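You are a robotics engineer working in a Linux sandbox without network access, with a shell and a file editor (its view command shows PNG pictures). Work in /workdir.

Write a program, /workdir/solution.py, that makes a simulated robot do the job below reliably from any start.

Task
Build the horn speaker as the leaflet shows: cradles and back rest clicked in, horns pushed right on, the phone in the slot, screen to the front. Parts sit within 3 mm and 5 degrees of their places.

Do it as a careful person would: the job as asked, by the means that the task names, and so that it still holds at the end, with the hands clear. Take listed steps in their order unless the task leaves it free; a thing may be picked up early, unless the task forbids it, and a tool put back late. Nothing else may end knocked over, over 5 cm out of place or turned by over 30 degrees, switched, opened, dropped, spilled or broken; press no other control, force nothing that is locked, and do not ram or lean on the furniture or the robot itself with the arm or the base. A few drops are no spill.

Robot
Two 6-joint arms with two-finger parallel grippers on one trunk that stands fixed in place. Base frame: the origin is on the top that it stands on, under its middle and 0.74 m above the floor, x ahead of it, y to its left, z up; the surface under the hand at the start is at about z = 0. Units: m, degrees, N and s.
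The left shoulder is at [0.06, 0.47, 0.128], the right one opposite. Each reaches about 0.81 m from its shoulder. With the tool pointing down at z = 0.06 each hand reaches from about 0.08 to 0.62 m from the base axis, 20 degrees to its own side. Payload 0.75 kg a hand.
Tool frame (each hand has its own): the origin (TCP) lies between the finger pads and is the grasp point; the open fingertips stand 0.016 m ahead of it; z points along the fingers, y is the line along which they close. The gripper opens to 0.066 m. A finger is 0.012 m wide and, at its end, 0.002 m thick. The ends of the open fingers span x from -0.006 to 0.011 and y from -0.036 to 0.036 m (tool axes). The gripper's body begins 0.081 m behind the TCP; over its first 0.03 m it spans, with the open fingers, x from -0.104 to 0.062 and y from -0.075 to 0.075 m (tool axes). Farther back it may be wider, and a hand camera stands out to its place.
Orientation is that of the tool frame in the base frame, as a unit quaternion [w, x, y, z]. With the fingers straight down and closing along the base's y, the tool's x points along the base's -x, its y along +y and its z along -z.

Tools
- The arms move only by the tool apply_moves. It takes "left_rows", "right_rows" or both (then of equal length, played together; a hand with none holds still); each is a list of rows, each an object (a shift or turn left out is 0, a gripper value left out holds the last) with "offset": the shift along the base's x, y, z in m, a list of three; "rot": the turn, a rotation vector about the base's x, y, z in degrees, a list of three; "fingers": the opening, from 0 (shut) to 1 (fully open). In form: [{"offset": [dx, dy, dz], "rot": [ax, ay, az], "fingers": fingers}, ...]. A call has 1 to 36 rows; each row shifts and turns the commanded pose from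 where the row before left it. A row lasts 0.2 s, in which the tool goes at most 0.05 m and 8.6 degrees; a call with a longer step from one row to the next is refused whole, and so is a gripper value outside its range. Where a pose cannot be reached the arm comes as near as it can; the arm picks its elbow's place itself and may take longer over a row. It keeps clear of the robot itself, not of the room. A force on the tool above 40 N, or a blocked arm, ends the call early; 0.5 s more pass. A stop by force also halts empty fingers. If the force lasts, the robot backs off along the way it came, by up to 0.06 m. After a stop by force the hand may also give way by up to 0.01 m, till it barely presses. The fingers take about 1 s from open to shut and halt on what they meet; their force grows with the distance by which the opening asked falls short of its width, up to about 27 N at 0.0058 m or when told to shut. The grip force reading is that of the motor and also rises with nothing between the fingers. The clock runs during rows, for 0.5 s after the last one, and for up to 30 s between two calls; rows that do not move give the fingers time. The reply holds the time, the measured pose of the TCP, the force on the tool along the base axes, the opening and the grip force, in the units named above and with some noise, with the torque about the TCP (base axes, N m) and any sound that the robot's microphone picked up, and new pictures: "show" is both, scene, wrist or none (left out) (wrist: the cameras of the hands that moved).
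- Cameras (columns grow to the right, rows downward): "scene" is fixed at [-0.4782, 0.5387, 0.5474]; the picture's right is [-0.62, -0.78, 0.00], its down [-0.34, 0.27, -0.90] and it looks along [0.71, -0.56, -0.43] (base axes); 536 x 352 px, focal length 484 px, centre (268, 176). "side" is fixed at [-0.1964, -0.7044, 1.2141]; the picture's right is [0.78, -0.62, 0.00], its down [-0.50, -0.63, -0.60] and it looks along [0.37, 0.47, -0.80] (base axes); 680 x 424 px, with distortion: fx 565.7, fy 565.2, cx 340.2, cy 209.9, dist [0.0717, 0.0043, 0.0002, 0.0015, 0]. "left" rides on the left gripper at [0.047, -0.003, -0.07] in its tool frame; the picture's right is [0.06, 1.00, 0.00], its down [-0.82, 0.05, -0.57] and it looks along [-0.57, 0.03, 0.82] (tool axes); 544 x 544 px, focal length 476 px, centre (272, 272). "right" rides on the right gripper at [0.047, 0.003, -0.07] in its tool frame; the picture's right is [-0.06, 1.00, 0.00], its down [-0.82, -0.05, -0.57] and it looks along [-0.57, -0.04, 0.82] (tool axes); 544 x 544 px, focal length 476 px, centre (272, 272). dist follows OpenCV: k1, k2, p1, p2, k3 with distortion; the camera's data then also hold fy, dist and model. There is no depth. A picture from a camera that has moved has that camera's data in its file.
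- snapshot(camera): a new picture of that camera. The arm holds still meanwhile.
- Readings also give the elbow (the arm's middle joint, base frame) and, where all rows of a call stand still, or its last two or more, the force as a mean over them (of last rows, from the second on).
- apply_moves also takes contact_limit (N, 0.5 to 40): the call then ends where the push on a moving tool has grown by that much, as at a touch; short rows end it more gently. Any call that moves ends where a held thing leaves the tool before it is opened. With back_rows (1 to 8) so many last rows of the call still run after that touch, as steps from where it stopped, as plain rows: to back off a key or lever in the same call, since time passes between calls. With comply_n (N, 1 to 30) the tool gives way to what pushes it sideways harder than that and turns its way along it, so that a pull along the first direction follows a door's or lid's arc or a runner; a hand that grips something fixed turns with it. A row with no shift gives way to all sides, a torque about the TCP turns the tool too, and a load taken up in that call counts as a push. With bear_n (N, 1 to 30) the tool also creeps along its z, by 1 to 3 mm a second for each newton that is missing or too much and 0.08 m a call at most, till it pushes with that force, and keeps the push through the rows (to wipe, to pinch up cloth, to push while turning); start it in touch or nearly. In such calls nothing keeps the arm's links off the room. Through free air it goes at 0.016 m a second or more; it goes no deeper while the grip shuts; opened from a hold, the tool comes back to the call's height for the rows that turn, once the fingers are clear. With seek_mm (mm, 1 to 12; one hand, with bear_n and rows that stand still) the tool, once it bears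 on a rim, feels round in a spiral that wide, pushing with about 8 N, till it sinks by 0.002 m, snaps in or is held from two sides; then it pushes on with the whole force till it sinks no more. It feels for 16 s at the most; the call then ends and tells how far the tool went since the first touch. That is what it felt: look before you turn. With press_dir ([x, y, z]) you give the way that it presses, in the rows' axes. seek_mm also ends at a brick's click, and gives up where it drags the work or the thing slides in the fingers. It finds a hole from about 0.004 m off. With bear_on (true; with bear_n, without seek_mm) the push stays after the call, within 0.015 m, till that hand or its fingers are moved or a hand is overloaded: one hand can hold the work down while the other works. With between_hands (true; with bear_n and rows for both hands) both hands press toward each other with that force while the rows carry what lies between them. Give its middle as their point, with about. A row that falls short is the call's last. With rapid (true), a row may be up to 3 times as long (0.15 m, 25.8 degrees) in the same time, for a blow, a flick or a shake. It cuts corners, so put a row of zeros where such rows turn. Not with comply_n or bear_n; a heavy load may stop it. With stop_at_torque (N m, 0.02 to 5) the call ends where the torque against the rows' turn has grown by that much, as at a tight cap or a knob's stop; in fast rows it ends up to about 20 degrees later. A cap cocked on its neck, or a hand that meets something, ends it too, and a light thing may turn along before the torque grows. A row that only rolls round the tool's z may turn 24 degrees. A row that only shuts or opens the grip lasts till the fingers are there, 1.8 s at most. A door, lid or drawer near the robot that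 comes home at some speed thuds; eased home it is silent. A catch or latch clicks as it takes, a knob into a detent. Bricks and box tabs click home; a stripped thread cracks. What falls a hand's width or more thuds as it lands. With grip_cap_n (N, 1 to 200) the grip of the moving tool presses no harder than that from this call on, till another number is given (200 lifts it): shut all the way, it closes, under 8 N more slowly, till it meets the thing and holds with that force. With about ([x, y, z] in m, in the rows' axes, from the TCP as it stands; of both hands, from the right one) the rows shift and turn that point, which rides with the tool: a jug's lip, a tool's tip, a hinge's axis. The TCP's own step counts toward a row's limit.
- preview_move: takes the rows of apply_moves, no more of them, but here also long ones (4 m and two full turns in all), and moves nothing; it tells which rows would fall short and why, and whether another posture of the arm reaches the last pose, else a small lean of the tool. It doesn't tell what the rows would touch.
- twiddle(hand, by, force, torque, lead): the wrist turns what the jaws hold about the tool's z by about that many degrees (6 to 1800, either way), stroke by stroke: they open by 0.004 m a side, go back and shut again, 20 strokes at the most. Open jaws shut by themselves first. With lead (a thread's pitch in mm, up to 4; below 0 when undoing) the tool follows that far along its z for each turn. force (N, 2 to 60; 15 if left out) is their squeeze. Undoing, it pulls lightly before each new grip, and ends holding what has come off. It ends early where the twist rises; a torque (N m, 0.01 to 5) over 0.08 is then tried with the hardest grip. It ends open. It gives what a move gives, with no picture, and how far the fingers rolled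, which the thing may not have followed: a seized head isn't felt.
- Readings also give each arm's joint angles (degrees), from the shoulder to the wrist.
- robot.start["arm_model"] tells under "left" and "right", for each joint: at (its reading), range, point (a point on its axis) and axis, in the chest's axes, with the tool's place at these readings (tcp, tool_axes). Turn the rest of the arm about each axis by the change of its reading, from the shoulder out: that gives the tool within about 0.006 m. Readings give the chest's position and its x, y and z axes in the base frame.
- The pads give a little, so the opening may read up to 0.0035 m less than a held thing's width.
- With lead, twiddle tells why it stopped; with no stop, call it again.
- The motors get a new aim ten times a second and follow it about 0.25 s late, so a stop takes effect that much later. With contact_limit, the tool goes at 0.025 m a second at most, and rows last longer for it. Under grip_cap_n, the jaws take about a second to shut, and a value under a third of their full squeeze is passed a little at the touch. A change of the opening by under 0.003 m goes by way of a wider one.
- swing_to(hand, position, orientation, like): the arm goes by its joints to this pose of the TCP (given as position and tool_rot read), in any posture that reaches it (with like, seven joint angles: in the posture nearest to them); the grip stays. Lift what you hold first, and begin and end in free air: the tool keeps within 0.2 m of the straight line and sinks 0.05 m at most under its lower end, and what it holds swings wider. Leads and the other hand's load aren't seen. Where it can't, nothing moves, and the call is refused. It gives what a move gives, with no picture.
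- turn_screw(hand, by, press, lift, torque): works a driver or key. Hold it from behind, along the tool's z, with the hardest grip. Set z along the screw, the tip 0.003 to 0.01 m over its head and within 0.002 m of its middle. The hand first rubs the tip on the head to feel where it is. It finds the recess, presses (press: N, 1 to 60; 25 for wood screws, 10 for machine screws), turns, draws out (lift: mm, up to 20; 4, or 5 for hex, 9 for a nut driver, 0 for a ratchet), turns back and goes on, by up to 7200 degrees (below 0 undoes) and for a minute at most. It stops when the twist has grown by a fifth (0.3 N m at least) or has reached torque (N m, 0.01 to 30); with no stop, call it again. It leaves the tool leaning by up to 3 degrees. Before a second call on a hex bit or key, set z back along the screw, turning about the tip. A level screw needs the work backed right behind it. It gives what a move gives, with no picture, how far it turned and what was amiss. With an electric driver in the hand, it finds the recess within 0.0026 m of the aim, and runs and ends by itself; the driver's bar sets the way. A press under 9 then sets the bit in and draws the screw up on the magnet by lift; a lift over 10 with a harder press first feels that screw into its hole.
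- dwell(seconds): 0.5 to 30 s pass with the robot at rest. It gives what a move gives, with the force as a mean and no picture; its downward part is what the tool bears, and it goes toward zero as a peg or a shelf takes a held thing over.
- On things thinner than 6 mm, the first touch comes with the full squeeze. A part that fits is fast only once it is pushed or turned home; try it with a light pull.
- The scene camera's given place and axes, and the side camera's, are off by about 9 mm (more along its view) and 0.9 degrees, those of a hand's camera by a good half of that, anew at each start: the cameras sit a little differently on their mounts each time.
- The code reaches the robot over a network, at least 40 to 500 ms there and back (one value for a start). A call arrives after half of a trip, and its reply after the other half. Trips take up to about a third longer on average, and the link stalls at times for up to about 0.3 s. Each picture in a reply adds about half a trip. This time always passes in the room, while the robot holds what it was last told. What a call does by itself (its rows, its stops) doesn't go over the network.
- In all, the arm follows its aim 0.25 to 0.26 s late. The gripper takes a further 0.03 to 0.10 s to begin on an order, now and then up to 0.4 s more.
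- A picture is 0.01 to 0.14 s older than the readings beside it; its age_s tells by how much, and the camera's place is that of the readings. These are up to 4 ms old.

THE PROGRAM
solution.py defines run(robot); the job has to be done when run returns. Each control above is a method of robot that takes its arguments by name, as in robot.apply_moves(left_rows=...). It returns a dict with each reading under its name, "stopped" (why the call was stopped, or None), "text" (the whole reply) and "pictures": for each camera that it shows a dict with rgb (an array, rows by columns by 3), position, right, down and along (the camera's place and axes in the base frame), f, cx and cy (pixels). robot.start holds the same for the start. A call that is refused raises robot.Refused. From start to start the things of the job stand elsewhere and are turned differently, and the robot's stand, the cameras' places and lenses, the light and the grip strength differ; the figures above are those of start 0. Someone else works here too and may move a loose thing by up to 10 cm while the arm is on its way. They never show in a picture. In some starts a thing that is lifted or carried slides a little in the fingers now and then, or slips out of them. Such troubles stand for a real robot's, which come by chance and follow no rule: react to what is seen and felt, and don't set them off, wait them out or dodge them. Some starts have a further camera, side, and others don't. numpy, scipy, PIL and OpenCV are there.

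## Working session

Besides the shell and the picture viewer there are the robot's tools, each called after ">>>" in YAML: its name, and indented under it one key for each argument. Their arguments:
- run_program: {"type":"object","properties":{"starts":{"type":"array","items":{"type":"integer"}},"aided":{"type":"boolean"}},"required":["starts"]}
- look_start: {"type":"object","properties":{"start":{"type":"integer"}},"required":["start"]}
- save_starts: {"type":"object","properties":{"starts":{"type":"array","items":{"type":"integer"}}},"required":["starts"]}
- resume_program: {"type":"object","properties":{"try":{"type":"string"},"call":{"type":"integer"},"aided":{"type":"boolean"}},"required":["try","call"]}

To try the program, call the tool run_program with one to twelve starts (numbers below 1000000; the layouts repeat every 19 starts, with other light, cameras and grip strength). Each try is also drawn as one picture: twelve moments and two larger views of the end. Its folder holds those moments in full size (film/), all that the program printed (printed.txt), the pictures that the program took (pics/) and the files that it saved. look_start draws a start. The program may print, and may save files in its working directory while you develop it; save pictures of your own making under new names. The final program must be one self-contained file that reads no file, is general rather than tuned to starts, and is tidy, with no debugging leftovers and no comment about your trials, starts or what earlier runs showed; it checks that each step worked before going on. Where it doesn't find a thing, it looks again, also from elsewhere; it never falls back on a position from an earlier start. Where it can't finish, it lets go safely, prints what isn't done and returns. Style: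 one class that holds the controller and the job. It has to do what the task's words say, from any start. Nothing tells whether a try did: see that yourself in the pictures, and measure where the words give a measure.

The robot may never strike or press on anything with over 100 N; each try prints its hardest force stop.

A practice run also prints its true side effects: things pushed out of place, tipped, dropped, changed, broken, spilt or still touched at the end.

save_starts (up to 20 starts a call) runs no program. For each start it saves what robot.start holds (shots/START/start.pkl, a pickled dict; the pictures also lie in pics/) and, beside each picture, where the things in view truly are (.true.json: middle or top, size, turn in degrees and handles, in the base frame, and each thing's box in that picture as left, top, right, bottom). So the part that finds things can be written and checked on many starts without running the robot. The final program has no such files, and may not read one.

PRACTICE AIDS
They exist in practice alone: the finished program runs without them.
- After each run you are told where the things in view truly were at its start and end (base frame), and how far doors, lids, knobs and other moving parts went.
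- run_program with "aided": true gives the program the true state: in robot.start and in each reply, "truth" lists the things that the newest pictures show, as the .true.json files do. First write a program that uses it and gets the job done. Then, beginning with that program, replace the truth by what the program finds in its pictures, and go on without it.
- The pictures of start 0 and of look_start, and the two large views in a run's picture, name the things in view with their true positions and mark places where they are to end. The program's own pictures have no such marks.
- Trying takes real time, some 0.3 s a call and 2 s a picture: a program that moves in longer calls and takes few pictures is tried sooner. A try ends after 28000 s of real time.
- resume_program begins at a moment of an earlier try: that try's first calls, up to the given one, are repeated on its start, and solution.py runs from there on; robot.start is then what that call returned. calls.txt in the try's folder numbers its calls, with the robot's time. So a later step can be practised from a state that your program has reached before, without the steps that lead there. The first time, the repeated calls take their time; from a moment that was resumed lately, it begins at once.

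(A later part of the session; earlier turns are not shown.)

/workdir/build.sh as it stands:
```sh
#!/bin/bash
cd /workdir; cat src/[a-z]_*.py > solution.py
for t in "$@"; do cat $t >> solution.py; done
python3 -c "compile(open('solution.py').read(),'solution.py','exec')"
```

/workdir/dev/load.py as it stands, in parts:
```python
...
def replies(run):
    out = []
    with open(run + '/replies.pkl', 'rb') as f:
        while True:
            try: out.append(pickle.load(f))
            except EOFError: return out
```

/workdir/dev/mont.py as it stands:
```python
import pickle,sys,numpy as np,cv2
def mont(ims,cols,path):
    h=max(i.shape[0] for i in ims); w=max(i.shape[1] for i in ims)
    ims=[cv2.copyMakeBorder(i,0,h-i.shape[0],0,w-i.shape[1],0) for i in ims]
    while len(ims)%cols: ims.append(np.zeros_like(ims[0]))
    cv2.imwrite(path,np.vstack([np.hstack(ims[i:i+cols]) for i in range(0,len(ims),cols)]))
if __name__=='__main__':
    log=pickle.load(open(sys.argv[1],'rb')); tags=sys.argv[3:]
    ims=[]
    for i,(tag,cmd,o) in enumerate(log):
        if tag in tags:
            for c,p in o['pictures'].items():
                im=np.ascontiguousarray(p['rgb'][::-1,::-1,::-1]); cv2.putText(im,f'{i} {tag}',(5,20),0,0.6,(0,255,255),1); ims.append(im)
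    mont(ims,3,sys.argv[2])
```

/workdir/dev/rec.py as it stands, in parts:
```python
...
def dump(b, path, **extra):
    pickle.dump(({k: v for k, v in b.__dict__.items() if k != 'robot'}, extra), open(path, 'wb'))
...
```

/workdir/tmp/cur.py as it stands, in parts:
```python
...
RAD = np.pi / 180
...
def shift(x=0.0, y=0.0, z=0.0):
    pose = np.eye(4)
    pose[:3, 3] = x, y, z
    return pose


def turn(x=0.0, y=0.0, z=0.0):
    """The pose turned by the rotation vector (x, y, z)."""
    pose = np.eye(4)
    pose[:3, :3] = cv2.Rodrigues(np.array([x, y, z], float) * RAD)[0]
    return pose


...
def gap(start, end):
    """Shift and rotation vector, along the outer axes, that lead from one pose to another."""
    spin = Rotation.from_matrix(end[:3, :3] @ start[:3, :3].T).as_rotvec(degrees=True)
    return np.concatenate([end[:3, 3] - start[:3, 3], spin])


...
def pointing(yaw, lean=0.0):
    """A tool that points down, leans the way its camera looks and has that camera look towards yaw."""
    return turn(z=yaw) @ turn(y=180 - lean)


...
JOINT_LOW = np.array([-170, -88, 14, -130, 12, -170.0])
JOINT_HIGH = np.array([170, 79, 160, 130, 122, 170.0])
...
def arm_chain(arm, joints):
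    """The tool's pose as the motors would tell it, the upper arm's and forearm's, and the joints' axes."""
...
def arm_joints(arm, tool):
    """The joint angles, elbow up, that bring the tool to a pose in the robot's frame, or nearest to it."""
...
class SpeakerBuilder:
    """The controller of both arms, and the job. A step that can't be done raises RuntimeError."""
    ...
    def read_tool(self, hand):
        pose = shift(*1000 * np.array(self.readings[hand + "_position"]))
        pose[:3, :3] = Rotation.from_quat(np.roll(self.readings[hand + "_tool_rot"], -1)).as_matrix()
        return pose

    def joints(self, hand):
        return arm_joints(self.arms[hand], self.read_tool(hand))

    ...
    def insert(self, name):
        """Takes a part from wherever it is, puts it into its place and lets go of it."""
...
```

```bash
cd /workdir && cat src/e_seeing.py src/f_finding.py
```

```text
    # ------------------------------------------------------------------------------------ seeing

    def new_view(self, picture, hand):
        pose = shift(*1000 * np.array(picture["position"]))
        pose[:3, :3] = Rotation.from_matrix(np.array([picture[k] for k in ("right", "down", "along")]).T).as_matrix()
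        return SimpleNamespace(
            hand=hand, pose=pose, focal=picture["f"], centre=np.array([picture["cx"], picture["cy"]]) - 0.5,
            image=cv2.GaussianBlur(picture["rgb"].astype(np.float32), (0, 0), 0.7),
            size=np.array(picture["rgb"].shape[1::-1]))

    def photograph(self, hand):
        """A picture from a hand's camera, with the camera's pose as far as the arm's is known."""
        self.play(hand, [{"offset": [0, 0, 0]}], show="wrist")
        view = self.new_view(self.readings["pictures"][hand], hand)
        view.joints = {each: self.joints(each) for each in HANDS}
        view.openings = {each: self.opening(each) for each in HANDS}
        self.expect(view)
        return view

    def camera_rates(self, view):
        arm = self.arms[view.hand]
        chain = arm_chain(arm, view.joints[view.hand])
        return np.kron(np.eye(2), self.footing[:3, :3]) @ error_rates(chain, (chain.tool @ arm.mount)[:3, 3])

    def camera(self, view):
        return self.tool(view.hand, view.joints[view.hand]) @ self.arms[view.hand].mount

    def expect(self, view):
        rates = self.camera_rates(view)
        view.pose = view.expected = self.camera(view)
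        view.doubt = np.sqrt(np.diag(rates @ self.arms[view.hand].doubt @ rates.T)) + spread(0.5, 0.2)

    def learn(self, view):
        """Updates the arm's errors by where the camera was found to be."""
        arm, rates = self.arms[view.hand], self.camera_rates(view)
        noise = np.linalg.inv(view.information / 6 + np.diag(spread(50, 20) ** -2)) + np.diag(spread(0.3, 0.1) ** 2)
        gain = arm.doubt @ rates.T @ np.linalg.inv(rates @ arm.doubt @ rates.T + noise)
        arm.errors = arm.errors + gain @ gap(self.camera(view), view.pose)
        arm.doubt = arm.doubt - gain @ rates @ arm.doubt + np.diag(ERROR_DRIFT ** 2)

    def scene(self, view, poses=None):
        """All that is known to stand before a view; poses overrides where things are."""
        tool, other = view.pose @ inverse(self.arms[view.hand].mount), OTHER[view.hand]
        scene = self.arm_solids(other, view.joints[other], view.openings[other], laden=False)
        own = hand_solids(tool, view.openings[view.hand])
        scene.update({"own " + name: own[name] for name in ("finger+", "finger-")})
        held = {arm.part: self.pose_of(arm.part) for arm in self.arms.values() if arm.part}
        for name, pose in {**self.at, **held, **(poses or {})}.items():
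            hand = self.holder(name)
            if hand:  # the arm has crept since the picture was taken
                pose = self.tool(hand, view.joints[hand]) @ inverse(self.tool(hand)) @ pose
            scene[name] = (MODELS[KIND[name]], pose)
        return scene

    def landmarks(self):
        return [name for name in self.at if name not in ["stand", "leaflet", *self.placed]]

    def fit(self, views, guesses=None, doubts=None, radii=(8, 5, 3, 2, 2), cameras=True):
        """Fits the cameras' poses, and those of the guessed things, to the edges in the pictures.

        Gives for each guessed thing its pose, and the number and share of its edge points that match.
        """
        guesses = guesses or {}
        poses, loose = dict(guesses), list(guesses)
        names = loose + [name for name in self.landmarks() if cameras and name not in loose]
        doubt = [doubts[name] for name in loose] + [view.doubt if cameras else spread(1e-3, 1e-3) for view in views]
        prior = np.concatenate(doubt) ** -2 * 4
        middles = [shift(*MODELS[KIND[name]].middle) for name in loose]
        for radius in radii:
            columns = []
            for v, view in enumerate(views):
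                edges = visible_edges(view, self.scene(view, poses), names)
                offset, weight = match_edges(view, edges, radius)
                rate = np.zeros((len(offset), len(loose) + len(views), 6))
                rate[:, len(loose) + v] = -edge_rates(view, edges, view.pose[:3, 3])
                for k, name in enumerate(loose):
                    rate[:, k] = edge_rates(view, edges, (poses[name] @ middles[k])[:3, 3]) * (edges.owner == k)[:, None]
                columns.append((rate.reshape(len(offset), len(prior)), offset, weight, edges.owner, np.full(len(offset), v)))
            rates, offsets, weights, owners, sources = (np.concatenate(column) for column in zip(*columns))
            pull = [gap(poses[name] @ middle, guesses[name] @ middle) for name, middle in zip(loose, middles)]
            pull += [gap(view.pose, view.expected) * cameras for view in views]
            step, information = robust_step(rates, offsets, weights, radius, prior, np.concatenate(pull))
            for k, name in enumerate(loose):
                poses[name] = nudged(poses[name] @ middles[k], step[6 * k:6 * k + 6]) @ inverse(middles[k])
            for k, view in enumerate(views if cameras else [], len(loose)):
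                view.pose = nudged(view.pose, step[6 * k:6 * k + 6])
        matched = (weights > 0) & (np.abs(offsets - rates @ step) < 1)

        def tally(among):
            return matched[among].sum(), matched[among].sum() / max(among.sum(), 1)

        for v, view in enumerate(views if cameras else []):
            own = slice(6 * (len(loose) + v), 6 * (len(loose) + v + 1))
            steady = np.isin(owners, [k for k, name in enumerate(names) if name in self.landmarks()]) & (sources == v)
            view.count, view.share = tally(steady)
            view.found = view.count > 80 and view.share > 0.45
            view.information = information[own, own]
        return {name: SimpleNamespace(pose=poses[name], **dict(zip(("count", "share"), tally(owners == k))))
                for k, name in enumerate(loose)}

    def locate(self, view):
        """Finds the camera's true pose from the known things that it shows; tells if they match."""
        doubt = view.doubt[3:].max()
        if doubt > 0.5:
            edges = visible_edges(view, self.scene(view), self.landmarks())
            reach = min(3 * doubt + 1, 8)
            swings, rolls = np.arange(-reach, reach, 0.5), np.arange(-(reach // 1.5), reach // 1.5 + 1) * 1.5
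            poses = pose_grid(about_x=swings, about_y=swings, about_z=rolls) @ inverse(view.pose)
            view.pose = inverse(poses[template_scores(view, edges, poses).argmax()])
        self.fit([view], radii=(10, 7, 5, 3, 2, 2) if doubt > 0.5 else (6, 3, 2))
        if not view.found:
            view.pose = view.expected
        return view.found

    def look(self, hand):
        view = self.photograph(hand)
        self.locate(view)
        return view

    def trace(self, views, name, guess, pivot, reach, doubt):
        """Searches round a guessed pose, by moves of about reach at the pivot, for where a part's edges match."""
        edges = [visible_edges(view, self.scene(view, {name: guess}), [name]) for view in views]
        shown = [(view, edge, view.focal / np.linalg.norm(edge.points - view.pose[:3, 3], axis=1).mean())
                 for view, edge in zip(views, edges) if len(edge.points)]
        steps, best = np.zeros((1, 6)), guess
        for part, blur in ((1, 1.8), (0.3, 1.1), (0.1, 0.6)) if shown else ():
            tries = np.repeat(steps, 3000 // len(steps), 0) + self.random.normal(0, part * reach, (3000, 6))
            steps = np.vstack([steps, tries])
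            moves = pivot @ poses_from(steps) @ inverse(pivot)
            scores = sum(template_scores(view, edge, inverse(view.pose) @ moves, max(blur * scale, 1.5))
                         * np.sqrt(len(edge.points)) for view, edge, scale in shown)
            steps, best = steps[np.argsort(-scores)[:30]], moves[scores.argmax()] @ guess
        fits = [self.fit(views, {name: pose}, {name: 1.5 * doubt}, cameras=False)[name] for pose in (guess, best)]
        return max(fits, key=lambda found: found.count * found.share)

    def measure(self, views, name=None, wide=1.0, doubt=spread(2, 2)):
        """Updates the arms' errors and the poses of the speaker's parts; a named part is searched for more widely."""
        if not views:
            raise RuntimeError("there is no room for a camera")
        guesses = {each: self.pose_of(each) for each in ["base", *self.placed]}
        doubts = {each: PLAY[KIND[each]] for each in guesses}
        found = self.fit(views, guesses, doubts)
        if name:
            guess, hand = self.pose_of(name), self.holder(name)
            pivot, reach = shift(*carry(guess, MODELS[KIND[name]].middle)), 2.5 * doubt
            if hand:
                slip = next((view.pose @ inverse(view.expected) for view in views if view.hand == hand), np.eye(4))
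                guess, pivot, reach = slip @ guess, slip @ self.tool(hand) @ PINCH, spread((5, 0.7, 6), (0.7, 8, 0.7))
            guesses = {each: thing.pose for each, thing in found.items()}
            guesses[name], doubts[name] = self.trace(views, name, guess, pivot, wide * reach, doubt).pose, doubt
            found = self.fit(views, guesses, doubts, radii=(4, 3, 2))
        for view in views:
            if view.found:
                self.learn(view)
        for each, thing in found.items():
            thing.sure = thing.share > 0.45 and thing.count > 25
            if thing.sure:
                self.set_pose(each, thing.pose)
        return found

    def calibrate_mount(self, views):
        """Finds where the camera sits on its hand from the outline of the fingers in its pictures."""
        arm = self.arms[views[0].hand]
        corners = np.array([(-23.8, 6.6, -50), (0.3, 0, 16), (10.3, 0, 16), (10.3, 1.5, 16), (19.4, 21.5, -30)])

        def outline(view, mount):
            points, across, half = [], [], view.openings[view.hand] / 2
            for side, (a, b, count) in itertools.product(BOTH, ((1, 0, 30), (1, 2, 10), (3, 4, 30))):
                end = corners[a] + (corners[b] - corners[a]) * (0.45 if count > 10 else 1)
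                line = np.linspace(corners[a], end, count + 2)[1:-1] + (0, half, 0)
                pixels = project(view, carry(inverse(mount), line * (1, side, 1)))
                inner = project(view, carry(inverse(mount), (4, side * (half + 5), 2)))
                normal = (pixels[-1] - pixels[0])[::-1] * (-1, 1)
                normal *= np.sign(normal @ (pixels[0] - inner)) / np.linalg.norm(normal)
                points.append(line * (1, side, 1))
                across.append(np.tile(normal, (count, 1)))
            points = np.vstack(points)
            return SimpleNamespace(points=points, across=np.vstack(across), step=np.ones((len(points), 3)),
                                   pixels=project(view, carry(inverse(mount), points)))

        across, along = np.arange(-12, 12.1, 1), np.arange(-20, 20.1, 2.5)
        poses = pose_grid(across, across, along) @ inverse(arm.mount)
        scores = sum(template_scores(view, outline(view, arm.mount), poses, blur=3) for view in views)
        mount = inverse(poses[scores.argmax()])
        for radius in (10, 6, 4, 3, 2, 2):
            rates, offsets, weights = [], [], []
            for view in views:
                edges = outline(view, mount)
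                offset, weight = match_edges(view, edges, radius)
                rates.append(-edge_rates(SimpleNamespace(pose=mount, focal=view.focal), edges, mount[:3, 3]))
                offsets.append(offset)
                weights.append(weight * ((edges.pixels > 2) & (edges.pixels < view.size - 3)).all(1))
            step, _ = robust_step(np.vstack(rates), np.concatenate(offsets), np.concatenate(weights), radius,
                                  spread(5, 0.3) ** -2 * 4, gap(mount, arm.mount))
            mount = nudged(mount, step)
        arm.mount = mount

    def find_board(self, view):
        """Looks for the board all over the table; leaves the view's pose in the board's frame."""
        self.expect(view)
        seen_from = view.pose
        edges = visible_edges(view, self.things(), ["base"])
        moves = pose_grid(np.arange(-100, 101, 5), np.arange(-160, 161, 5), about_z=np.arange(-24, 25, 4))
        scores = template_scores(view, edges, inverse(seen_from) @ moves, blur=3)
        for _ in range(4):
            best = moves[scores.argmax()]
            view.pose = view.expected = inverse(best) @ seen_from
            view.doubt = spread(20, 4)
            self.fit([view], radii=(14, 10, 7))
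            view.expected, view.doubt = view.pose, spread(10, 1.5)
            if self.locate(view) and view.share > 0.55:
                return True
            scores[np.linalg.norm(moves[:, :3, 3] - best[:3, 3], axis=1) < 20] = 0
        return False

    def follow_board(self, view):
        """Checks if the board has slid on the table, and takes that into account."""
        if self.find_board(view) and view.count > 300:
            camera = self.camera(view)
            change = turn(z=gap(camera, view.pose)[5])
            change[:2, 3] = (view.pose - change @ camera)[:2, 3]
            self.footing = change @ self.footing
            self.at.update({name: change @ self.at[name] for name in ("stand", "leaflet")})
            self.note("board", gap(np.eye(4), change), view.share, view.count)
        self.expect(view)
        self.locate(view)

    def viewpoint(self, hand, focus, yaw, lean, distance, avoid=(), subject=()):
        """Joint angles from which the camera sees a point, as near to the wanted way as there is room."""
        arm = self.arms[hand]
        others = [self.arm_solids(OTHER[hand]), *avoid]
        obstacles = {**self.things(), **{(i, name): solid for i, solids in enumerate(others) for name, solid in solids.items()}}
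        screen = {**self.things(subject), **{name: solid for name, solid in others[-1].items() if name not in subject}}
        changes = itertools.product((0, -15, 15, -30, 30, -50, 50), (0, -10, 10, -20, 20, -35), (0, 35, 70, -25, 120))
        for d_yaw, d_lean, d_far in sorted(changes, key=lambda c: abs(c[0]) / 15 + abs(c[1]) / 10 + abs(c[2]) / 30):
            camera = pointing(yaw + d_yaw, lean + d_lean) @ arm.mount
            camera[:3, 3] = focus - (distance + d_far) * (camera[:3, 2] - 0.08 * camera[:3, 1])
            joints = self.solve(hand, camera @ inverse(arm.mount))
            if joints is None or self.clearance(self.arm_solids(hand, joints, FULL_OPENING), obstacles, 26) < 25:
                continue
            lens = SimpleNamespace(pose=camera, focal=500.0, centre=np.zeros(2))
            spot = carry(inverse(camera), focus)
            pixels = project(lens, spot) + [(0, 0), (30, 0), (-30, 0), (0, 30), (0, -30)]
            if (cast(lens, pixels, screen)[0] > spot[2] - 45).sum() >= 4:
                return joints
        return None

    def look_at(self, hand, focus, yaw, lean, distance, **options):
        """A located picture of a point, or None if there is no room for the camera."""
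        joints = self.viewpoint(hand, np.array(focus, float), yaw, lean, distance, **options)
        if joints is None:
            return None
        self.travel(hand, joints, fingers=FULL_OPENING)
        view = self.look(hand)
        if not view.found:
            self.follow_board(view)
        return view

    def survey(self):
        """Finds the board, and calibrates the cameras' mounts and the arms. Gives the pictures."""
        self.at = {}
        for hand in HANDS:
            self.park(hand)
        views = {hand: [] for hand in HANDS}
        for hand in HANDS:
            for y, z, yaw, opening in ((190, 230, -90, 30), (220, 250, -80, 48), (200, 240, -95, 66)):
                tool = shift(190, SIDE[hand] * y, z) @ pointing(SIDE[hand] * yaw) @ poses_from(self.random.normal(0, spread(5, 1), (1, 6)))[0]
                self.travel(hand, arm_joints(self.arms[hand], tool), fingers=opening, rest=3)
                views[hand].append(self.photograph(hand))
            self.calibrate_mount(views[hand])
        self.at = {"board": np.eye(4), "base": np.eye(4), **HOLDERS}
        firsts = [next(filter(self.find_board, views[hand][::-1]), None) for hand in HANDS]
        if not all(firsts):
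            raise RuntimeError("the parts board isn't in sight")
        found, read = (np.array([pose[:2, 3] for pose in poses])
                       for poses in ([view.pose for view in firsts], map(self.camera, firsts)))
        change = turn(z=(np.arctan2(*(found[0] - found[1])[::-1]) - np.arctan2(*(read[0] - read[1])[::-1])) / RAD)
        change[:2, 3] = found.mean(0) - change[:2, :2] @ read.mean(0)
        self.footing = self.at["stand"] = change @ self.footing
        for first in firsts:
            self.learn(first)
            for view in views[first.hand]:
                if view is not first:
                    self.expect(view)
                    if self.locate(view):
                        self.learn(view)
        return views["left"] + views["right"]

    # ----------------------------------------------------------------------------------- finding

    def lookouts(self, hand):
        """Pictures, one after another, of the table on a hand's side."""
        for focus, yaw, lean, distance in (((130, 250, 30), -20, -15, 330), ((130, 90, 40), -35, -10, 310),
                                           ((60, 200, 30), -110, -25, 330), ((60, 340, 30), -10, -25, 330),
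                                           ((-70, 150, 20), -130, -20, 320), ((230, 330, 20), -30, -15, 300)):
            side = SIDE[hand]
            view = self.look_at(hand, np.array(focus) * (1, side, 1), side * yaw, lean, distance)
            if view:
                self.measure([view])
                yield view

    def find_leaflet(self, views):
        """Finds the standing leaflet, which the arms have to keep clear of."""
        shape, doubt = MODELS["leaflet"], spread((10, 20, 0.01), (0.01, 0.01, 4))

        def best_fit(poses, radii):
            fits = [self.fit(views, {"leaflet": pose}, {"leaflet": doubt}, radii, cameras=False) for pose in poses]
            return max((found["leaflet"] for found in fits), key=lambda found: found.count)

        del self.at["leaflet"]
        maps = [colour_map(view, self.scene(view)) for view in views]
        grid = pose_grid(np.arange(220, 381, 15), np.arange(-250, 251, 25), about_z=np.arange(-32, 33, 4))
        found = best_fit(evolve(maps, shape, grid, self.random, spread((12, 15, 0), (0, 0, 3)), 4, 24), (20, 14, 10, 7, 5, 3))
        if found.share < 0.45:
            scores = colour_scores(maps, shape, grid, 600)
            found = best_fit([found.pose, *grid[np.argsort(-scores)[:60:4]]], (30, 20, 14, 10, 7, 5, 3))
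        self.at["leaflet"] = best_fit([found.pose @ shift(y=y) for y in range(-90, 91, 15)], (14, 7, 3)).pose

    def phone_marks(self, views, pose):
        """How often the phone's lens and earpiece are seen where a pose has them, less how often they are missed."""
        votes = 0
        for view, (spot, reach, sign) in itertools.product(views, PHONE_MARKS):
            seen = inverse(view.pose) @ pose
            line = carry(seen, spot + np.outer(np.linspace(-reach, reach, 9), (0, 0, 1)))
            pixels, distance = project(view, line), np.linalg.norm(line[4])
            facing = -np.sign(spot[0]) * seen[:3, 0] @ line[4] / distance
            if (facing > distance / 900 and ((pixels > 0) & (pixels < view.size)).all()
                    and (cast(view, pixels, self.scene(view, {"phone": pose}))[0] > line[:, 2] - 2).all()):
                light = sign * np.log(sample(view.image, pixels).mean(1) + 8)
                votes += np.clip((light[2:7].max() - max(light[0], light[-1])) / 0.2 - 1, -1, 1)
        return votes

    def judge(self, views, maps, name, poses):
        """Of these poses of a part and their look-alikes, the one that the pictures bear out best."""
        shape = MODELS[KIND[name]]

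        def tried(pose):
            found = self.fit(views, {name: pose}, {name: spread(8, 8)}, radii=(10, 7, 5, 3, 2), cameras=False)[name]
            found.colour = colour_scores(maps, shape, found.pose[None], 600)[0]
            found.sure = found.share > 0.55 and found.count > 100 and found.colour > 0.05
            found.merit = max(found.colour, 0.01) * found.share ** 2 * (carry(found.pose, shape.corners)[:, 2].min() > -4)
            if name == "phone":
                found.merit *= 1.3 ** (self.phone_marks(views, found.pose) + found.pose[2, 2])
            return found

        best = max(map(tried, poses), key=lambda found: found.merit)
        return max([best, *(tried(best.pose @ flip) for flip in FLIPS[KIND[name]][1:])], key=lambda found: found.merit)

    def recognise(self, views, name, shunned=()):
        """Searches pictures for a part in any stance, anywhere but at the shunned points."""
        shape = MODELS[KIND[name]]
        self.at.pop(name, None)
        maps = [colour_map(view, self.scene(view)) for view in views]
        poses = proposals(maps, shape, self.random)
        for point in shunned:
            far = np.linalg.norm(poses[:, :3, :3] @ shape.middle + poses[:, :3, 3] - point, axis=1) > 60
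            poses = poses[far] if far.any() else poses
        return self.judge(views, maps, name, evolve(maps, shape, poses, self.random, spread(12, 15), 7, 30))

    def look_round(self, point, distance, subject):
        """Pictures of a point from two sides, by the hand that is nearer to it."""
        hand = "left" if carry(inverse(self.footing), point)[1] > 0 else "right"
        self.park(OTHER[hand])
        away = point - carry(self.footing, self.arms[hand].shoulder)
        yaw = np.arctan2(away[1], away[0]) / RAD
        views = [self.look_at(hand, point, yaw + change, -5, distance, subject=subject) for change in (-45, 45)]
        views = [view for view in views if view]
        if views:
            self.measure(views)
        return views

    def hunt(self, name, views=()):
        """Finds a part that isn't where it was thought to be: near there first, then all over the table."""
        views, shape, shunned = list(views), MODELS[KIND[name]], []
        self.forget(name)
        if not views:
            views = self.look_round(np.r_[self.last_seen[name][:2], 25], 330, [])
        further = itertools.chain(*map(self.lookouts, HANDS[::1 if self.last_seen[name][1] > 0 else -1]))
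        while True:
            found = self.recognise(views, name, shunned) if views else None
            if found and found.colour > 0.05:
                self.at[name] = found.pose
                close = self.look_round(carry(found.pose, shape.middle), 230, [name])
                views = views[-8:] + close
                found = self.recognise(views, name, shunned)
                self.note("hunt", name, carry(found.pose, shape.middle), found.pose[2, :3], "%.2f %.2f" % (found.share, found.colour), found.count)
                if found.sure and close:
                    self.at[name] = found.pose
                    return
                if found.share < 0.35:
                    shunned.append(carry(found.pose, shape.middle))
            more = list(itertools.islice(further, 2))
            if not more:
                raise RuntimeError(f"the {name} is nowhere to be seen")
            views = views[-8:] + more

    def take_stock(self):
        """Finds out where everything is."""
        views = self.survey()
        self.at["leaflet"] = shift(270)
        for hand in HANDS:
            self.park(OTHER[hand])
            views += itertools.islice(self.lookouts(hand), 3 if hand == "left" else 2)
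        self.find_leaflet(views)
        missing = ["duct"]
        for name, pose in HOLDERS.items():
            found = self.fit(views, {name: pose}, {name: RESTING}, cameras=False)[name]
            self.note("stock", name, "%.2f" % found.share, gap(pose, found.pose))
            self.at[name] = found.pose
            if found.share < 0.5:
                missing.append(name)
                self.forget(name)
        for name in missing:
            found = self.recognise(views, name)
            self.note("found", name, carry(found.pose, MODELS[KIND[name]].middle), found.pose[2, :3], "%.2f %.2f" % (found.share, found.colour), found.count)
            if found.sure:
                self.at[name] = found.pose
            else:
                self.hunt(name, views)
```

```bash
cd /workdir && ls runs | tail -12 && cat dev/t1.py dev/rec.py dev/load.py tmp/q.py tmp/ed.py tmp/rs4.py && grep -n "" runs/031_start13/printed.txt | cut -c1-220 | sed -n 1,200p | grep -n -E "rest|Trying|set down" | head -50
```

```text
030_start15
030_start6
030_start7
030_start8
031_start1
031_start11
031_start13
031_start14
031_start16
031_start17
031_start18
031_start7
class Dev(SpeakerBuilder):
    tries = 0
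    def ck(b, label):
        b.tries += 1; b.label = '%02d_' % b.tries + label.replace(' ', '_'); b.shots = 0
        checkpoint(b, b.label); print('   cpu %.0f' % time.process_time(), 't %.0f' % b.readings['time_s'])
    def measure(b, views, name=None, **kw):
        found = super().measure(views, name, **kw)
        if name and getattr(b, 'label', None) and (b.shots < 2 or not found[name].sure):
            b.shots += 1
            for i, v in enumerate(views): cv2.imwrite(f'm{b.label}_{b.robot.n}_{i}.jpg', overlay(b, v, {name: found[name].pose}, scale=1.5))
        return found
    def play(b, hand, rows, **kw):
        super().play(hand, rows, **kw)
        if b.readings['stopped'] and 'as much as was asked' not in b.readings['stopped']: print('   STOP', b.robot.n, b.readings['stopped'][:150])
        h = b.readings.get('heard')
        if h and h.replace('snap', '').replace('pop', '').strip(', '): print('   HEARD', b.robot.n, h)
    def mount(b, name):
        b.ck(name); super().mount(name)
    def lay_aside(b, name):
        b.ck('aside'); super().lay_aside(name)
    def make_fast(b):
        b.ck('fast'); super().make_fast()
    def finish(b, hand):
        if hand == 'left': b.ck('end')
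        super().finish(hand)
def run(robot):
    Dev(Recorder(robot)).work()


# ======== dev only ========
import pickle, time, os, copy
np.set_printoptions(suppress=True, linewidth=170, precision=2)
class Recorder:
    def __init__(s, robot):
        s.r = robot; s.start = robot.start; s.Refused = robot.Refused; s.n = 0
        s.f = open('replies.pkl', 'wb'); pickle.dump(('start', {}, robot.start), s.f)
    def __getattr__(s, name):
        def call(**kw):
            o = getattr(s.r, name)(**kw); s.n += 1
            pickle.dump((name, kw, o), s.f); s.f.flush()
            return o
        return call
def overlay(b, view, poses=None, names=None, scale=1):
    im = cv2.resize(np.clip(view.image[:, :, ::-1], 0, 255).astype(np.uint8), None, fx=scale, fy=scale, interpolation=cv2.INTER_CUBIC)
    sc = b.scene(view, poses); E = visible_edges(view, sc, names or [n for n in sc if n in KIND and n != 'stand'])
    off, w = match_edges(view, E, 2)
    for p, o, ww in zip(E.pixels, off, w):
        cv2.circle(im, tuple(np.round(((p + .5) * scale - .5) * 8).astype(int)), 6, (0, 255, 0) if ww > 0 and abs(o) < 1 else (0, 0, 255), -1, cv2.LINE_AA, 3)
    return np.ascontiguousarray(im[::-1, ::-1])
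def dump(b, path, **extra):
    pickle.dump(({k: v for k, v in b.__dict__.items() if k != 'robot'}, extra), open(path, 'wb'))
def checkpoint(b, label, **extra):
    dump(b, f'ck_{label}.pkl', n=b.robot.n, **extra); print('checkpoint', label, 'call', b.robot.n)
def restore(cls, robot, path):
    d, extra = pickle.load(open(path, 'rb'))
    b = cls.__new__(cls); b.__dict__.update(d); b.robot = Recorder(robot); b.robot.n = extra['n']; b.readings = robot.start

    return b, extra
def truth_pose(b, name):
    t = [t for t in b.robot.start['truth'] if name in t['name']][0]
    bs = [t for t in b.robot.start['truth'] if 'speaker base' in t['name']][0]['centre']
    c = 1000 * (np.array(t['centre']) - [bs[0], bs[1], 0])
    return shift(*c) @ turn(z=t['yaw'] + 90)
def save_views(b, views, label):
    for i, v in enumerate(views): cv2.imwrite(f'{label}_{i}.png', overlay(b, v, scale=2))
"""Load a dumped controller state with the current sources."""
import sys, glob, pickle, types, os
sys.path.insert(0, '/workdir/dev')
from mont import mont
_src = ''.join(open(f).read() for f in sorted(glob.glob('/workdir/src/[a-z]_*.py'))) + open('/workdir/dev/rec.py').read()
open('/workdir/tmp/cur.py', 'w').write(_src)
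sys.path.insert(0, '/workdir/tmp')
from cur import *
import cur
def load(path):
    d, extra = pickle.load(open(path, 'rb'))
    b = SpeakerBuilder.__new__(SpeakerBuilder); b.__dict__.update(d)
    for v in extra.get('views', []): v.image = v.image.astype(np.float32)
    return b, extra
def replies(run):
    out = []
    with open(run + '/replies.pkl', 'rb') as f:
        while True:
            try: out.append(pickle.load(f))
            except EOFError: return out
import sys; sys.path.insert(0,'/workdir/dev')
from load import *
R=replies(sys.argv[1]); a,b=int(sys.argv[2]),int(sys.argv[3])
for i in range(a,b+1):
    n,kw,o=R[i]
    h='left' if 'left_rows' in kw else 'right'
    rows=kw.get(h+'_rows',[])
    print(i,h,len(rows),{k:v for k,v in kw.items() if 'rows' not in k},np.array(o[h+'_position'])*1000,o[h+'_wrist_force'],'%.1f'%(o[h+'_opening']*1000),o.get(h+'_gripper_force'),o.get('heard'),o['stopped'])
def sub(f,a,b):
    s=open('/workdir/src/'+f).read(); assert s.count(a)==1,(f,a,s.count(a)); open('/workdir/src/'+f,'w').write(s.replace(a,b))
def between(f,a,b,new):
    s=open('/workdir/src/'+f).read(); assert s.count(a)==1,(f,a,s.count(a)); i=s.index(a); j=s.index(b,i); open('/workdir/src/'+f,'w').write(s[:i]+new+s[j:])
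import sys; sys.path.insert(0,'/workdir/dev')
from lf import *
D=pickle.load(open('tmp/rests.pkl','rb')); name='back rest'
def desc(h): return '%s %.1f %s %s %s'%(h.hand,h.cost,carry(inverse(h.grasp.grip), PINCH[:3, 3]).round(1), inverse(h.grasp.grip)[:3, 2].round(1),h.opening) if h else None
for s in map(int,sys.argv[1:]):
    d=D[s]; b,_=load(f'runs/030_start13/ck_01_left_cradle.pkl'); t=time.time()
    b.footing=b.at['stand']=d['footing']; b.at['leaflet']=true_leaflet(s); b.at[name]=d['rest']; b.at['duct']=d['duct']
    hem=[n for n in PLACES if b.hemmed_in(n)]; print(s,hem,'%.0fs'%(time.time()-t))
    take=b.best_take(name); print('  take',desc(take))
    if hem:
        a=b.arms[take.hand]; a.part=name; a.grasp=new_grasp(take.grasp.grip,44); del b.at[name]
        h=b.free_spot(take.hand); print('  spot',carry(h.pose,(0,0,63)),h.pose[:3,2],h.pose[:3,0],desc(h),'%.0fs'%(time.time()-t)); a.part=None; b.at[name]=shift(z=-2)@h.pose
        print('  duct',desc(b.best_take('duct')),d['duct'][:3,3])
    for n in list(PLACES)[:5]: b.at[n]=PLACES[n]
    r=b.choose_route(name); print('  route',r and (desc(r[0]),desc(r[1])),'%.0fs'%(time.time()-t))
5:5:   stock back rest 0.12 [-0.62  0.38 -0.03 -0.09 -0.04 -0.5 ]
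8:8:   found back rest [ 96.21 -38.25  19.32] [ 0.93 -0.28  0.24] 0.89 2.47 1594
12:12:   set down [-130.  233.   31.] [-0. -1.  0.] 2.0
13:13:   hunt back rest [-133.86  176.72    6.41] [0.97 0.   0.26] 0.76 4.39 820
95:95:checkpoint 08_back_rest call 288
97:97:   back rest left left cost 3.3 3.4 [ 0.  0. 65.] [-0.5   0.   -0.87] 64.0 [ 0.  0. 65.] [-0.5   0.   -0.87] 58.0
99:99:Trying again: the fingers missed the back rest.
100:100:checkpoint 09_back_rest call 299
102:102:   back rest left left cost 3.3 3.4 [ 0.  0. 65.] [-0.5   0.   -0.87] 64.0 [ 0.  0. 65.] [-0.5   0.   -0.87] 58.0
104:104:Trying again: the fingers missed the back rest.
105:105:checkpoint 10_back_rest call 310
107:107:   back rest left left cost 3.3 3.4 [ 0.  0. 65.] [-0.5   0.   -0.87] 64.0 [ 0.  0. 65.] [-0.5   0.   -0.87] 58.0
109:109:Trying again: the fingers missed the back rest.
110:110:checkpoint 11_back_rest call 321
112:112:   back rest left left cost 3.3 3.4 [ 0.  0. 65.] [-0.5   0.   -0.87] 64.0 [ 0.  0. 65.] [-0.5   0.   -0.87] 58.0
114:114:Trying again: the fingers missed the back rest.
115:115:checkpoint 12_back_rest call 332
117:117:   back rest left left cost 3.3 3.4 [ 0.  0. 65.] [-0.5   0.   -0.87] 64.0 [ 0.  0. 65.] [-0.5   0.   -0.87] 58.0
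119:119:Trying again: the fingers missed the back rest.
120:120:checkpoint 13_back_rest call 343
122:122:   back rest left left cost 3.3 3.4 [ 0.  0. 65.] [-0.5   0.   -0.87] 64.0 [ 0.  0. 65.] [-0.5   0.   -0.87] 58.0
124:124:Trying again: the fingers missed the back rest.
125:125:checkpoint 14_back_rest call 354
127:127:   back rest left left cost 3.3 3.4 [ 0.  0. 65.] [-0.5   0.   -0.87] 64.0 [ 0.  0. 65.] [-0.5   0.   -0.87] 58.0
129:129:Trying again: the fingers missed the back rest.
130:130:checkpoint 15_back_rest call 365
132:132:   back rest left left cost 3.3 3.4 [ 0.  0. 65.] [-0.5   0.   -0.87] 64.0 [ 0.  0. 65.] [-0.5   0.   -0.87] 58.0
134:134:Trying again: the fingers missed the back rest.
135:135:checkpoint 16_back_rest call 376
137:137:   back rest left left cost 3.3 3.4 [ 0.  0. 65.] [-0.5   0.   -0.87] 64.0 [ 0.  0. 65.] [-0.5   0.   -0.87] 58.0
139:139:Trying again: the fingers missed the back rest.
140:140:checkpoint 17_back_rest call 387
142:142:   back rest left left cost 3.3 3.4 [ 0.  0. 65.] [-0.5   0.   -0.87] 64.0 [ 0.  0. 65.] [-0.5   0.   -0.87] 58.0
144:144:Giving up: the fingers missed the back rest.
147:147:Not done: the back rest isn't mounted; the phone isn't mounted.
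```

```bash
cd /workdir && cat > tmp/oor.py <<'EOF'
import sys,glob,re
sys.path.insert(0,'dev'); sys.path.insert(0,'.')
from load import *
for run in sys.argv[1:]:
    try: rs = replies(run)
    except Exception as e:
        print(run,'--',e); continue
    n=0
    for i,r in enumerate(rs):
        rr = r if isinstance(r,dict) else r[-1]
        t = rr.get('text','') if isinstance(rr,dict) else ''
        if 'reach' in t or 'body' in t or 'short' in t:
            n+=1
            if n<=3: print(run,i,t[:330].replace('\n',' | '))
    print(run,len(rs),n)
EOF
python3 tmp/oor.py runs/031_start* runs/030_start* 2>&1 | cut -c1-420
```

```text
runs/031_start1 349 time_s: 889.1 | left_position: [0.3926, 0.1947, 0.4977] | left_tool_rot: [0.343, 0.416, 0.842, -0.011] | left_wrist_force: [0.1, -1.3, -1.0] | left_wrist_torque: [0.1, 0.05, 0.0] | left_opening: 0.0072 | left_gripper_force: 22.1 | left_joint angles: [44.5, 18.6, 0.0, 12.5, -11.2, 109.7, -15.7] | left_elbow: [0.1685, 0.363, 0.3921] | left hand out
runs/031_start1 398 1
runs/031_start11 443 0
runs/031_start13 63 time_s: 220.8 | left_position: [0.2292, 0.3611, 0.2549] | left_tool_rot: [0.001, 0.381, 0.925, -0.003] | left_wrist_force: [-0.7, 0.3, -0.3] | left_wrist_torque: [-0.01, 0.01, 0.04] | left_opening: 0.064 | left_gripper_force: 0.1 | left_joint angles: [32.4, -29.8, 0.0, 112.8, 0.3, 96.8, -12.4] | left_elbow: [-0.0204, 0.5226, 0.4145] | right_posit
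runs/031_start13 289 time_s: 815.4 | left_position: [0.0575, 0.1741, 0.0952] | left_tool_rot: [-0.216, 0.666, 0.64, 0.317] | left_wrist_force: [-0.7, -1.0, 1.9] | left_wrist_torque: [0.09, 0.0, 0.0] | left_opening: 0.0659 | left_gripper_force: 0.0 | left_joint angles: [94.2, 23.2, 0.0, 95.6, -5.7, 106.0, 2.6] | left_elbow: [0.0458, 0.2983, 0.3796] | left hand out of 
runs/031_start13 292 time_s: 820.4 | left_position: [0.0577, 0.1743, 0.0943] | left_tool_rot: [-0.216, 0.665, 0.641, 0.318] | left_wrist_force: [-0.2, -0.2, 0.0] | left_wrist_torque: [0.04, 0.02, 0.0] | left_opening: 0.0659 | left_gripper_force: 0.0 | left_joint angles: [94.1, 23.2, 0.0, 95.7, -5.7, 105.9, 2.6] | left_elbow: [0.0479, 0.2982, 0.3829] | left hand out o
runs/031_start13 399 60
runs/031_start14 605 0
runs/031_start16 442 0
runs/031_start17 238 time_s: 696.5 | left_position: [0.1956, 0.1423, 0.583] | left_tool_rot: [0.081, 0.028, 0.889, -0.449] | left_wrist_force: [0.4, -0.5, -1.0] | left_wrist_torque: [-0.03, -0.07, 0.03] | left_opening: 0.0428 | left_gripper_force: 32.9 | left_joint angles: [56.3, 7.0, 0.0, 13.6, 21.3, 106.7, 68.8] | left_elbow: [0.1116, 0.3896, 0.4194] | left hand ou
runs/031_start17 321 1
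runs/031_start18 38 time_s: 124.2 | left_position: [0.2283, 0.3616, 0.2509] | left_tool_rot: [0.001, 0.379, 0.926, 0.001] | left_wrist_force: [-0.1, -0.4, -0.1] | left_wrist_torque: [0.0, -0.03, -0.02] | left_opening: 0.0661 | left_gripper_force: 0.1 | left_joint angles: [32.9, -29.9, 0.0, 113.7, -0.1, 96.3, -11.7] | left_elbow: [-0.0221, 0.5244, 0.4178] | right_pos
runs/031_start18 408 1
runs/031_start7 343 0
runs/030_start0 36 time_s: 124.7 | left_position: [0.2285, 0.3622, 0.2504] | left_tool_rot: [-0.001, 0.379, 0.926, 0.001] | left_wrist_force: [0.9, -0.3, 0.5] | left_wrist_torque: [-0.01, 0.03, 0.0] | left_opening: 0.066 | left_gripper_force: 0.1 | left_joint angles: [32.7, -29.8, 0.0, 113.6, 0.0, 96.4, -11.9] | left_elbow: [-0.0201, 0.5204, 0.4185] | right_positio
runs/030_start0 361 1
runs/030_start1 312 0
runs/030_start10 338 time_s: 823.9 | left_position: [0.0534, 0.271, 0.6169] | left_tool_rot: [0.337, 0.424, 0.642, -0.542] | left_wrist_force: [-0.1, -0.6, -0.3] | left_wrist_torque: [0.0, -0.05, 0.02] | left_opening: 0.064 | left_gripper_force: 0.0 | left_joint angles: [114.9, -40.3, 0.0, 70.8, -24.1, 72.7, 36.8] | left_elbow: [0.1239, 0.6023, 0.3946] | left hand ou
runs/030_start10 389 1
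runs/030_start11 790 0
runs/030_start13 36 time_s: 135.6 | left_position: [0.2277, 0.3634, 0.2498] | left_tool_rot: [0.001, 0.38, 0.925, 0.0] | left_wrist_force: [0.4, -0.5, -0.1] | left_wrist_torque: [-0.03, 0.02, 0.0] | left_opening: 0.0661 | left_gripper_force: 0.0 | left_joint angles: [32.4, -30.2, 0.0, 114.0, 0.0, 96.2, -12.2] | left_elbow: [-0.023, 0.52, 0.4168] | right_position: [0
runs/030_start13 457 1
runs/030_start14 1019 0
runs/030_start15 513 0
runs/030_start6 37 time_s: 135.1 | left_position: [0.2276, 0.3628, 0.2508] | left_tool_rot: [0.0, 0.379, 0.925, 0.0] | left_wrist_force: [0.6, 1.2, -0.9] | left_wrist_torque: [0.02, 0.02, -0.05] | left_opening: 0.066 | left_gripper_force: 0.1 | left_joint angles: [32.5, -30.2, 0.0, 113.8, 0.0, 96.5, -12.1] | left_elbow: [-0.0232, 0.5235, 0.4167] | right_position: [
runs/030_start6 397 1
runs/030_start7 37 time_s: 130.2 | left_position: [0.2278, 0.3604, 0.2512] | left_tool_rot: [0.003, 0.38, 0.925, 0.001] | left_wrist_force: [0.0, -0.3, -0.5] | left_wrist_torque: [0.0, -0.01, 0.01] | left_opening: 0.0659 | left_gripper_force: 0.0 | left_joint angles: [33.4, -30.1, 0.0, 113.7, -0.3, 96.1, -11.4] | left_elbow: [-0.0219, 0.5234, 0.4168] | right_positi
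runs/030_start7 606 1
runs/030_start8 420 0
```

```bash
cd /workdir && cat > tmp/oor.py <<'EOF'
import sys,glob,re
sys.path.insert(0,'dev'); sys.path.insert(0,'.')
from load import *
for run in sys.argv[1:]:
    try: rs = replies(run)
    except Exception as e:
        print(run,'--',e); continue
    n=0
    for i,(name,kw,o) in enumerate(rs):
        t = o.get('text','')
        ls=[l for l in t.split('\n') if 'reach' in l or 'body' in l or 'short' in l]
        if ls:
            n+=1
            h=ls[0].split()[0]
            if n<=3: print(run[5:],i,o.get(h+'_position'),o.get(h+'_joint angles'),' | '.join(ls)[:400], [k for k in o if 'left' not in k and 'right' not in k] if n==1 and 'start13' in run else '')
EOF
python3 tmp/oor.py runs/031_start* runs/030_start* runs/029_start* 2>&1 | cut -c1-620
```

```text
031_start1 349 [0.3926, 0.1947, 0.4977] [44.5, 18.6, 0.0, 12.5, -11.2, 109.7, -15.7] left hand out of reach, approached as far as the arm can: row 17 (row 17: the arm is stretched; short by 0.011 m and 1.0 degrees) 
031_start13 63 [0.1741, 0.0912, 0.1031] [81.8, 58.4, 0.0, 18.9, -9.8, 104.7, -97.7] right hand out of reach, approached as far as the arm can: row 18 (row 18: the arm is stretched; short by 0.005 m and 0.0 degrees) ['stopped', 'text', 'time_s', 'chest position', 'chest axes', 'pictures']
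031_start13 289 [0.0575, 0.1741, 0.0952] [94.2, 23.2, 0.0, 95.6, -5.7, 106.0, 2.6] left hand out of reach, approached as far as the arm can: row 20 (row 20: the arm would meet the robot's body; short by 0.013 m and 1.0 degrees) 
031_start13 292 [0.0577, 0.1743, 0.0943] [94.1, 23.2, 0.0, 95.7, -5.7, 105.9, 2.6] left hand out of reach, approached as far as the arm can: row 1 (row 1: the arm would meet the robot's body; short by 0.004 m and 0.0 degrees) 
031_start17 238 [0.1956, 0.1423, 0.583] [56.3, 7.0, 0.0, 13.6, 21.3, 106.7, 68.8] left hand out of reach, approached as far as the arm can: row 16 (row 16: the arm is stretched; short by 0.019 m and 2.0 degrees) 
031_start18 38 [0.1707, 0.0957, 0.1068] [82.0, 59.5, 0.0, 16.0, -9.4, 105.4, -96.5] right hand out of reach, approached as far as the arm can: row 2 (row 2: the arm is stretched; short by 0.005 m and 0.0 degrees) 
030_start0 36 [0.176, 0.0909, 0.1103] [81.4, 59.5, 0.0, 15.2, -9.4, 106.9, -97.9] right hand out of reach, approached as far as the arm can: row 4 (row 4: the arm is stretched; short by 0.013 m and 0.0 degrees) 
030_start10 338 [0.0534, 0.271, 0.6169] [114.9, -40.3, 0.0, 70.8, -24.1, 72.7, 36.8] left hand out of reach, approached as far as the arm can: row 35 (row 35: the arm can't take that pose from this posture; short by 0.007 m and 2.0 degrees) 
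030_start13 36 [0.1759, 0.0901, 0.1076] [81.7, 60.7, 0.0, 13.5, -10.3, 108.0, -98.2] right hand out of reach, approached as far as the arm can: row 7 (row 7: the arm is stretched; short by 0.013 m and 0.0 degrees) ['stopped', 'text', 'time_s', 'chest position', 'chest axes', 'pictures']
030_start6 37 [0.1726, 0.0957, 0.1113] [81.3, 58.2, 0.0, 17.6, -7.7, 104.4, -105.0] right hand out of reach, approached as far as the arm can: row 7 (row 7: the arm is stretched; short by 0.007 m and 0.0 degrees) 
030_start7 37 [0.1717, 0.0934, 0.1071] [80.7, 60.7, 0.0, 13.2, -5.6, 107.5, -100.3] right hand out of reach, approached as far as the arm can: row 15 (row 15: the arm is stretched; short by 0.007 m and 0.0 degrees) 
029_start12 325 [0.1674, -0.3722, 0.5202] [60.3, -39.0, 0.0, 68.1, -13.5, 106.7, -13.9] right hand out of reach, approached as far as the arm can: row 23 (row 23: the arm can't take that pose from this posture; short by 0.007 m and 2.0 degrees) 
029_start15 649 [0.1856, 0.0065, 0.1134] [78.4, 54.4, 0.0, 29.7, -10.6, 125.1, -18.5] left hand out of reach, approached as far as the arm can: row 5 (row 5: joint 5 at its end (1 is at the shoulder); short by 0.005 m and 0.0 degrees) 
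```

```bash
cd /workdir
cat > dev/t3.py <<'EOF'
def run(robot):
    b = SpeakerBuilder(robot); rng = np.random.default_rng(1); out = []
    hand = 'left'; arm = b.arms[hand]
    now = b.read_tool(hand); j0 = b.joints(hand)
    while len(out) < 700:
        k = len(out) % 7
        if k < 5: p = (rng.uniform(-20, 230), rng.uniform(-100, 260), rng.uniform(5, 330))
        else: p = (rng.uniform(-20, 260), rng.uniform(250, 600), rng.uniform(5, 250))
        a, l = rng.uniform(0, 360), rng.uniform(0, 55)
        tool = shift(*p) @ turn(l * np.cos(a * RAD), l * np.sin(a * RAD)) @ pointing(rng.uniform(-180, 180))
        j = arm_joints(arm, tool)
        if not ((j > JOINT_LOW).all() and (j < JOINT_HIGH).all()): continue
        poses = [arm_chain(arm, j0 + (j - j0) * i / 30).tool for i in range(31)]
        rows = []
        for s, e in zip(poses, poses[1:]):
            g = gap(s, e); rows.append({'offset': list(g[:3] / 1000), 'rot': list(g[3:])})
        try: r = robot.preview_move(left_rows=rows); t = r['text']
        except robot.Refused as e: t = 'REFUSED ' + str(e)
        out.append((j0, j, t))
        if len(out) < 6: print(t[:600])
    pickle.dump((arm, out), open('probe.pkl', 'wb'))
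EOF
./build.sh dev/rec.py dev/t3.py && echo ok
```

```text
ok
```

>>> run_program:
  starts: [13]

```text
start 13: the program ran to its end; ended at 285 s after 700 calls; force stops 0; side effects: none; picture: runs/032_start13/film.png
truly, at the start (base frame, m): grey sound duct middle [0.283, 0.315, 0.035], turned -72.0 degrees; orange horn middle [0.171, 0.33, 0.053], turned -90.0 degrees; orange horn middle [0.171, -0.22, 0.053], turned -90.0 degrees; teal phone middle [0.303, -0.01, 0.071], turned -90.0 degrees; notched cradle middle [0.283, -0.135, 0.04], turned -90.0 degrees; notched cradle middle [0.283, -0.19, 0.04], turned -90.0 degrees; padded back rest middle [0.276, 0.017, 0.019], turned -4.0 degrees; speaker leaflet middle [0.459, -0.04, 0.133], turned -86.0 degrees; speaker parts board middle [0.215, 0.055, 0.022], turned -90.0 degrees; slotted speaker base middle [0.18, 0.055, 0.015], turned -90.0 degrees
truly, at the end (base frame, m): grey sound duct middle [0.283, 0.315, 0.035], turned -72.0 degrees; orange horn middle [0.171, 0.33, 0.053], turned -90.0 degrees; orange horn middle [0.171, -0.22, 0.053], turned -90.0 degrees; teal phone middle [0.303, -0.01, 0.071], turned -90.0 degrees; notched cradle middle [0.283, -0.135, 0.04], turned -90.0 degrees; notched cradle middle [0.283, -0.19, 0.04], turned -90.0 degrees; padded back rest middle [0.276, 0.017, 0.019], turned -4.0 degrees; speaker leaflet middle [0.459, -0.04, 0.133], turned -86.0 degrees; speaker parts board middle [0.215, 0.055, 0.022], turned -90.0 degrees; slotted speaker base middle [0.18, 0.055, 0.015], turned -90.0 degrees
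every row is in reach
every row is in reach
every row is in reach
every row is in reach
left hand would fall short: row 28, 29, 30 (row 28: the arm would meet the robot's body; short by 0.008 m and 5.0 degrees; no clear posture reaches the last pose from here; it does with the tool turned by [-25.0, -16.0, -5.0] degrees about the base axes)
```

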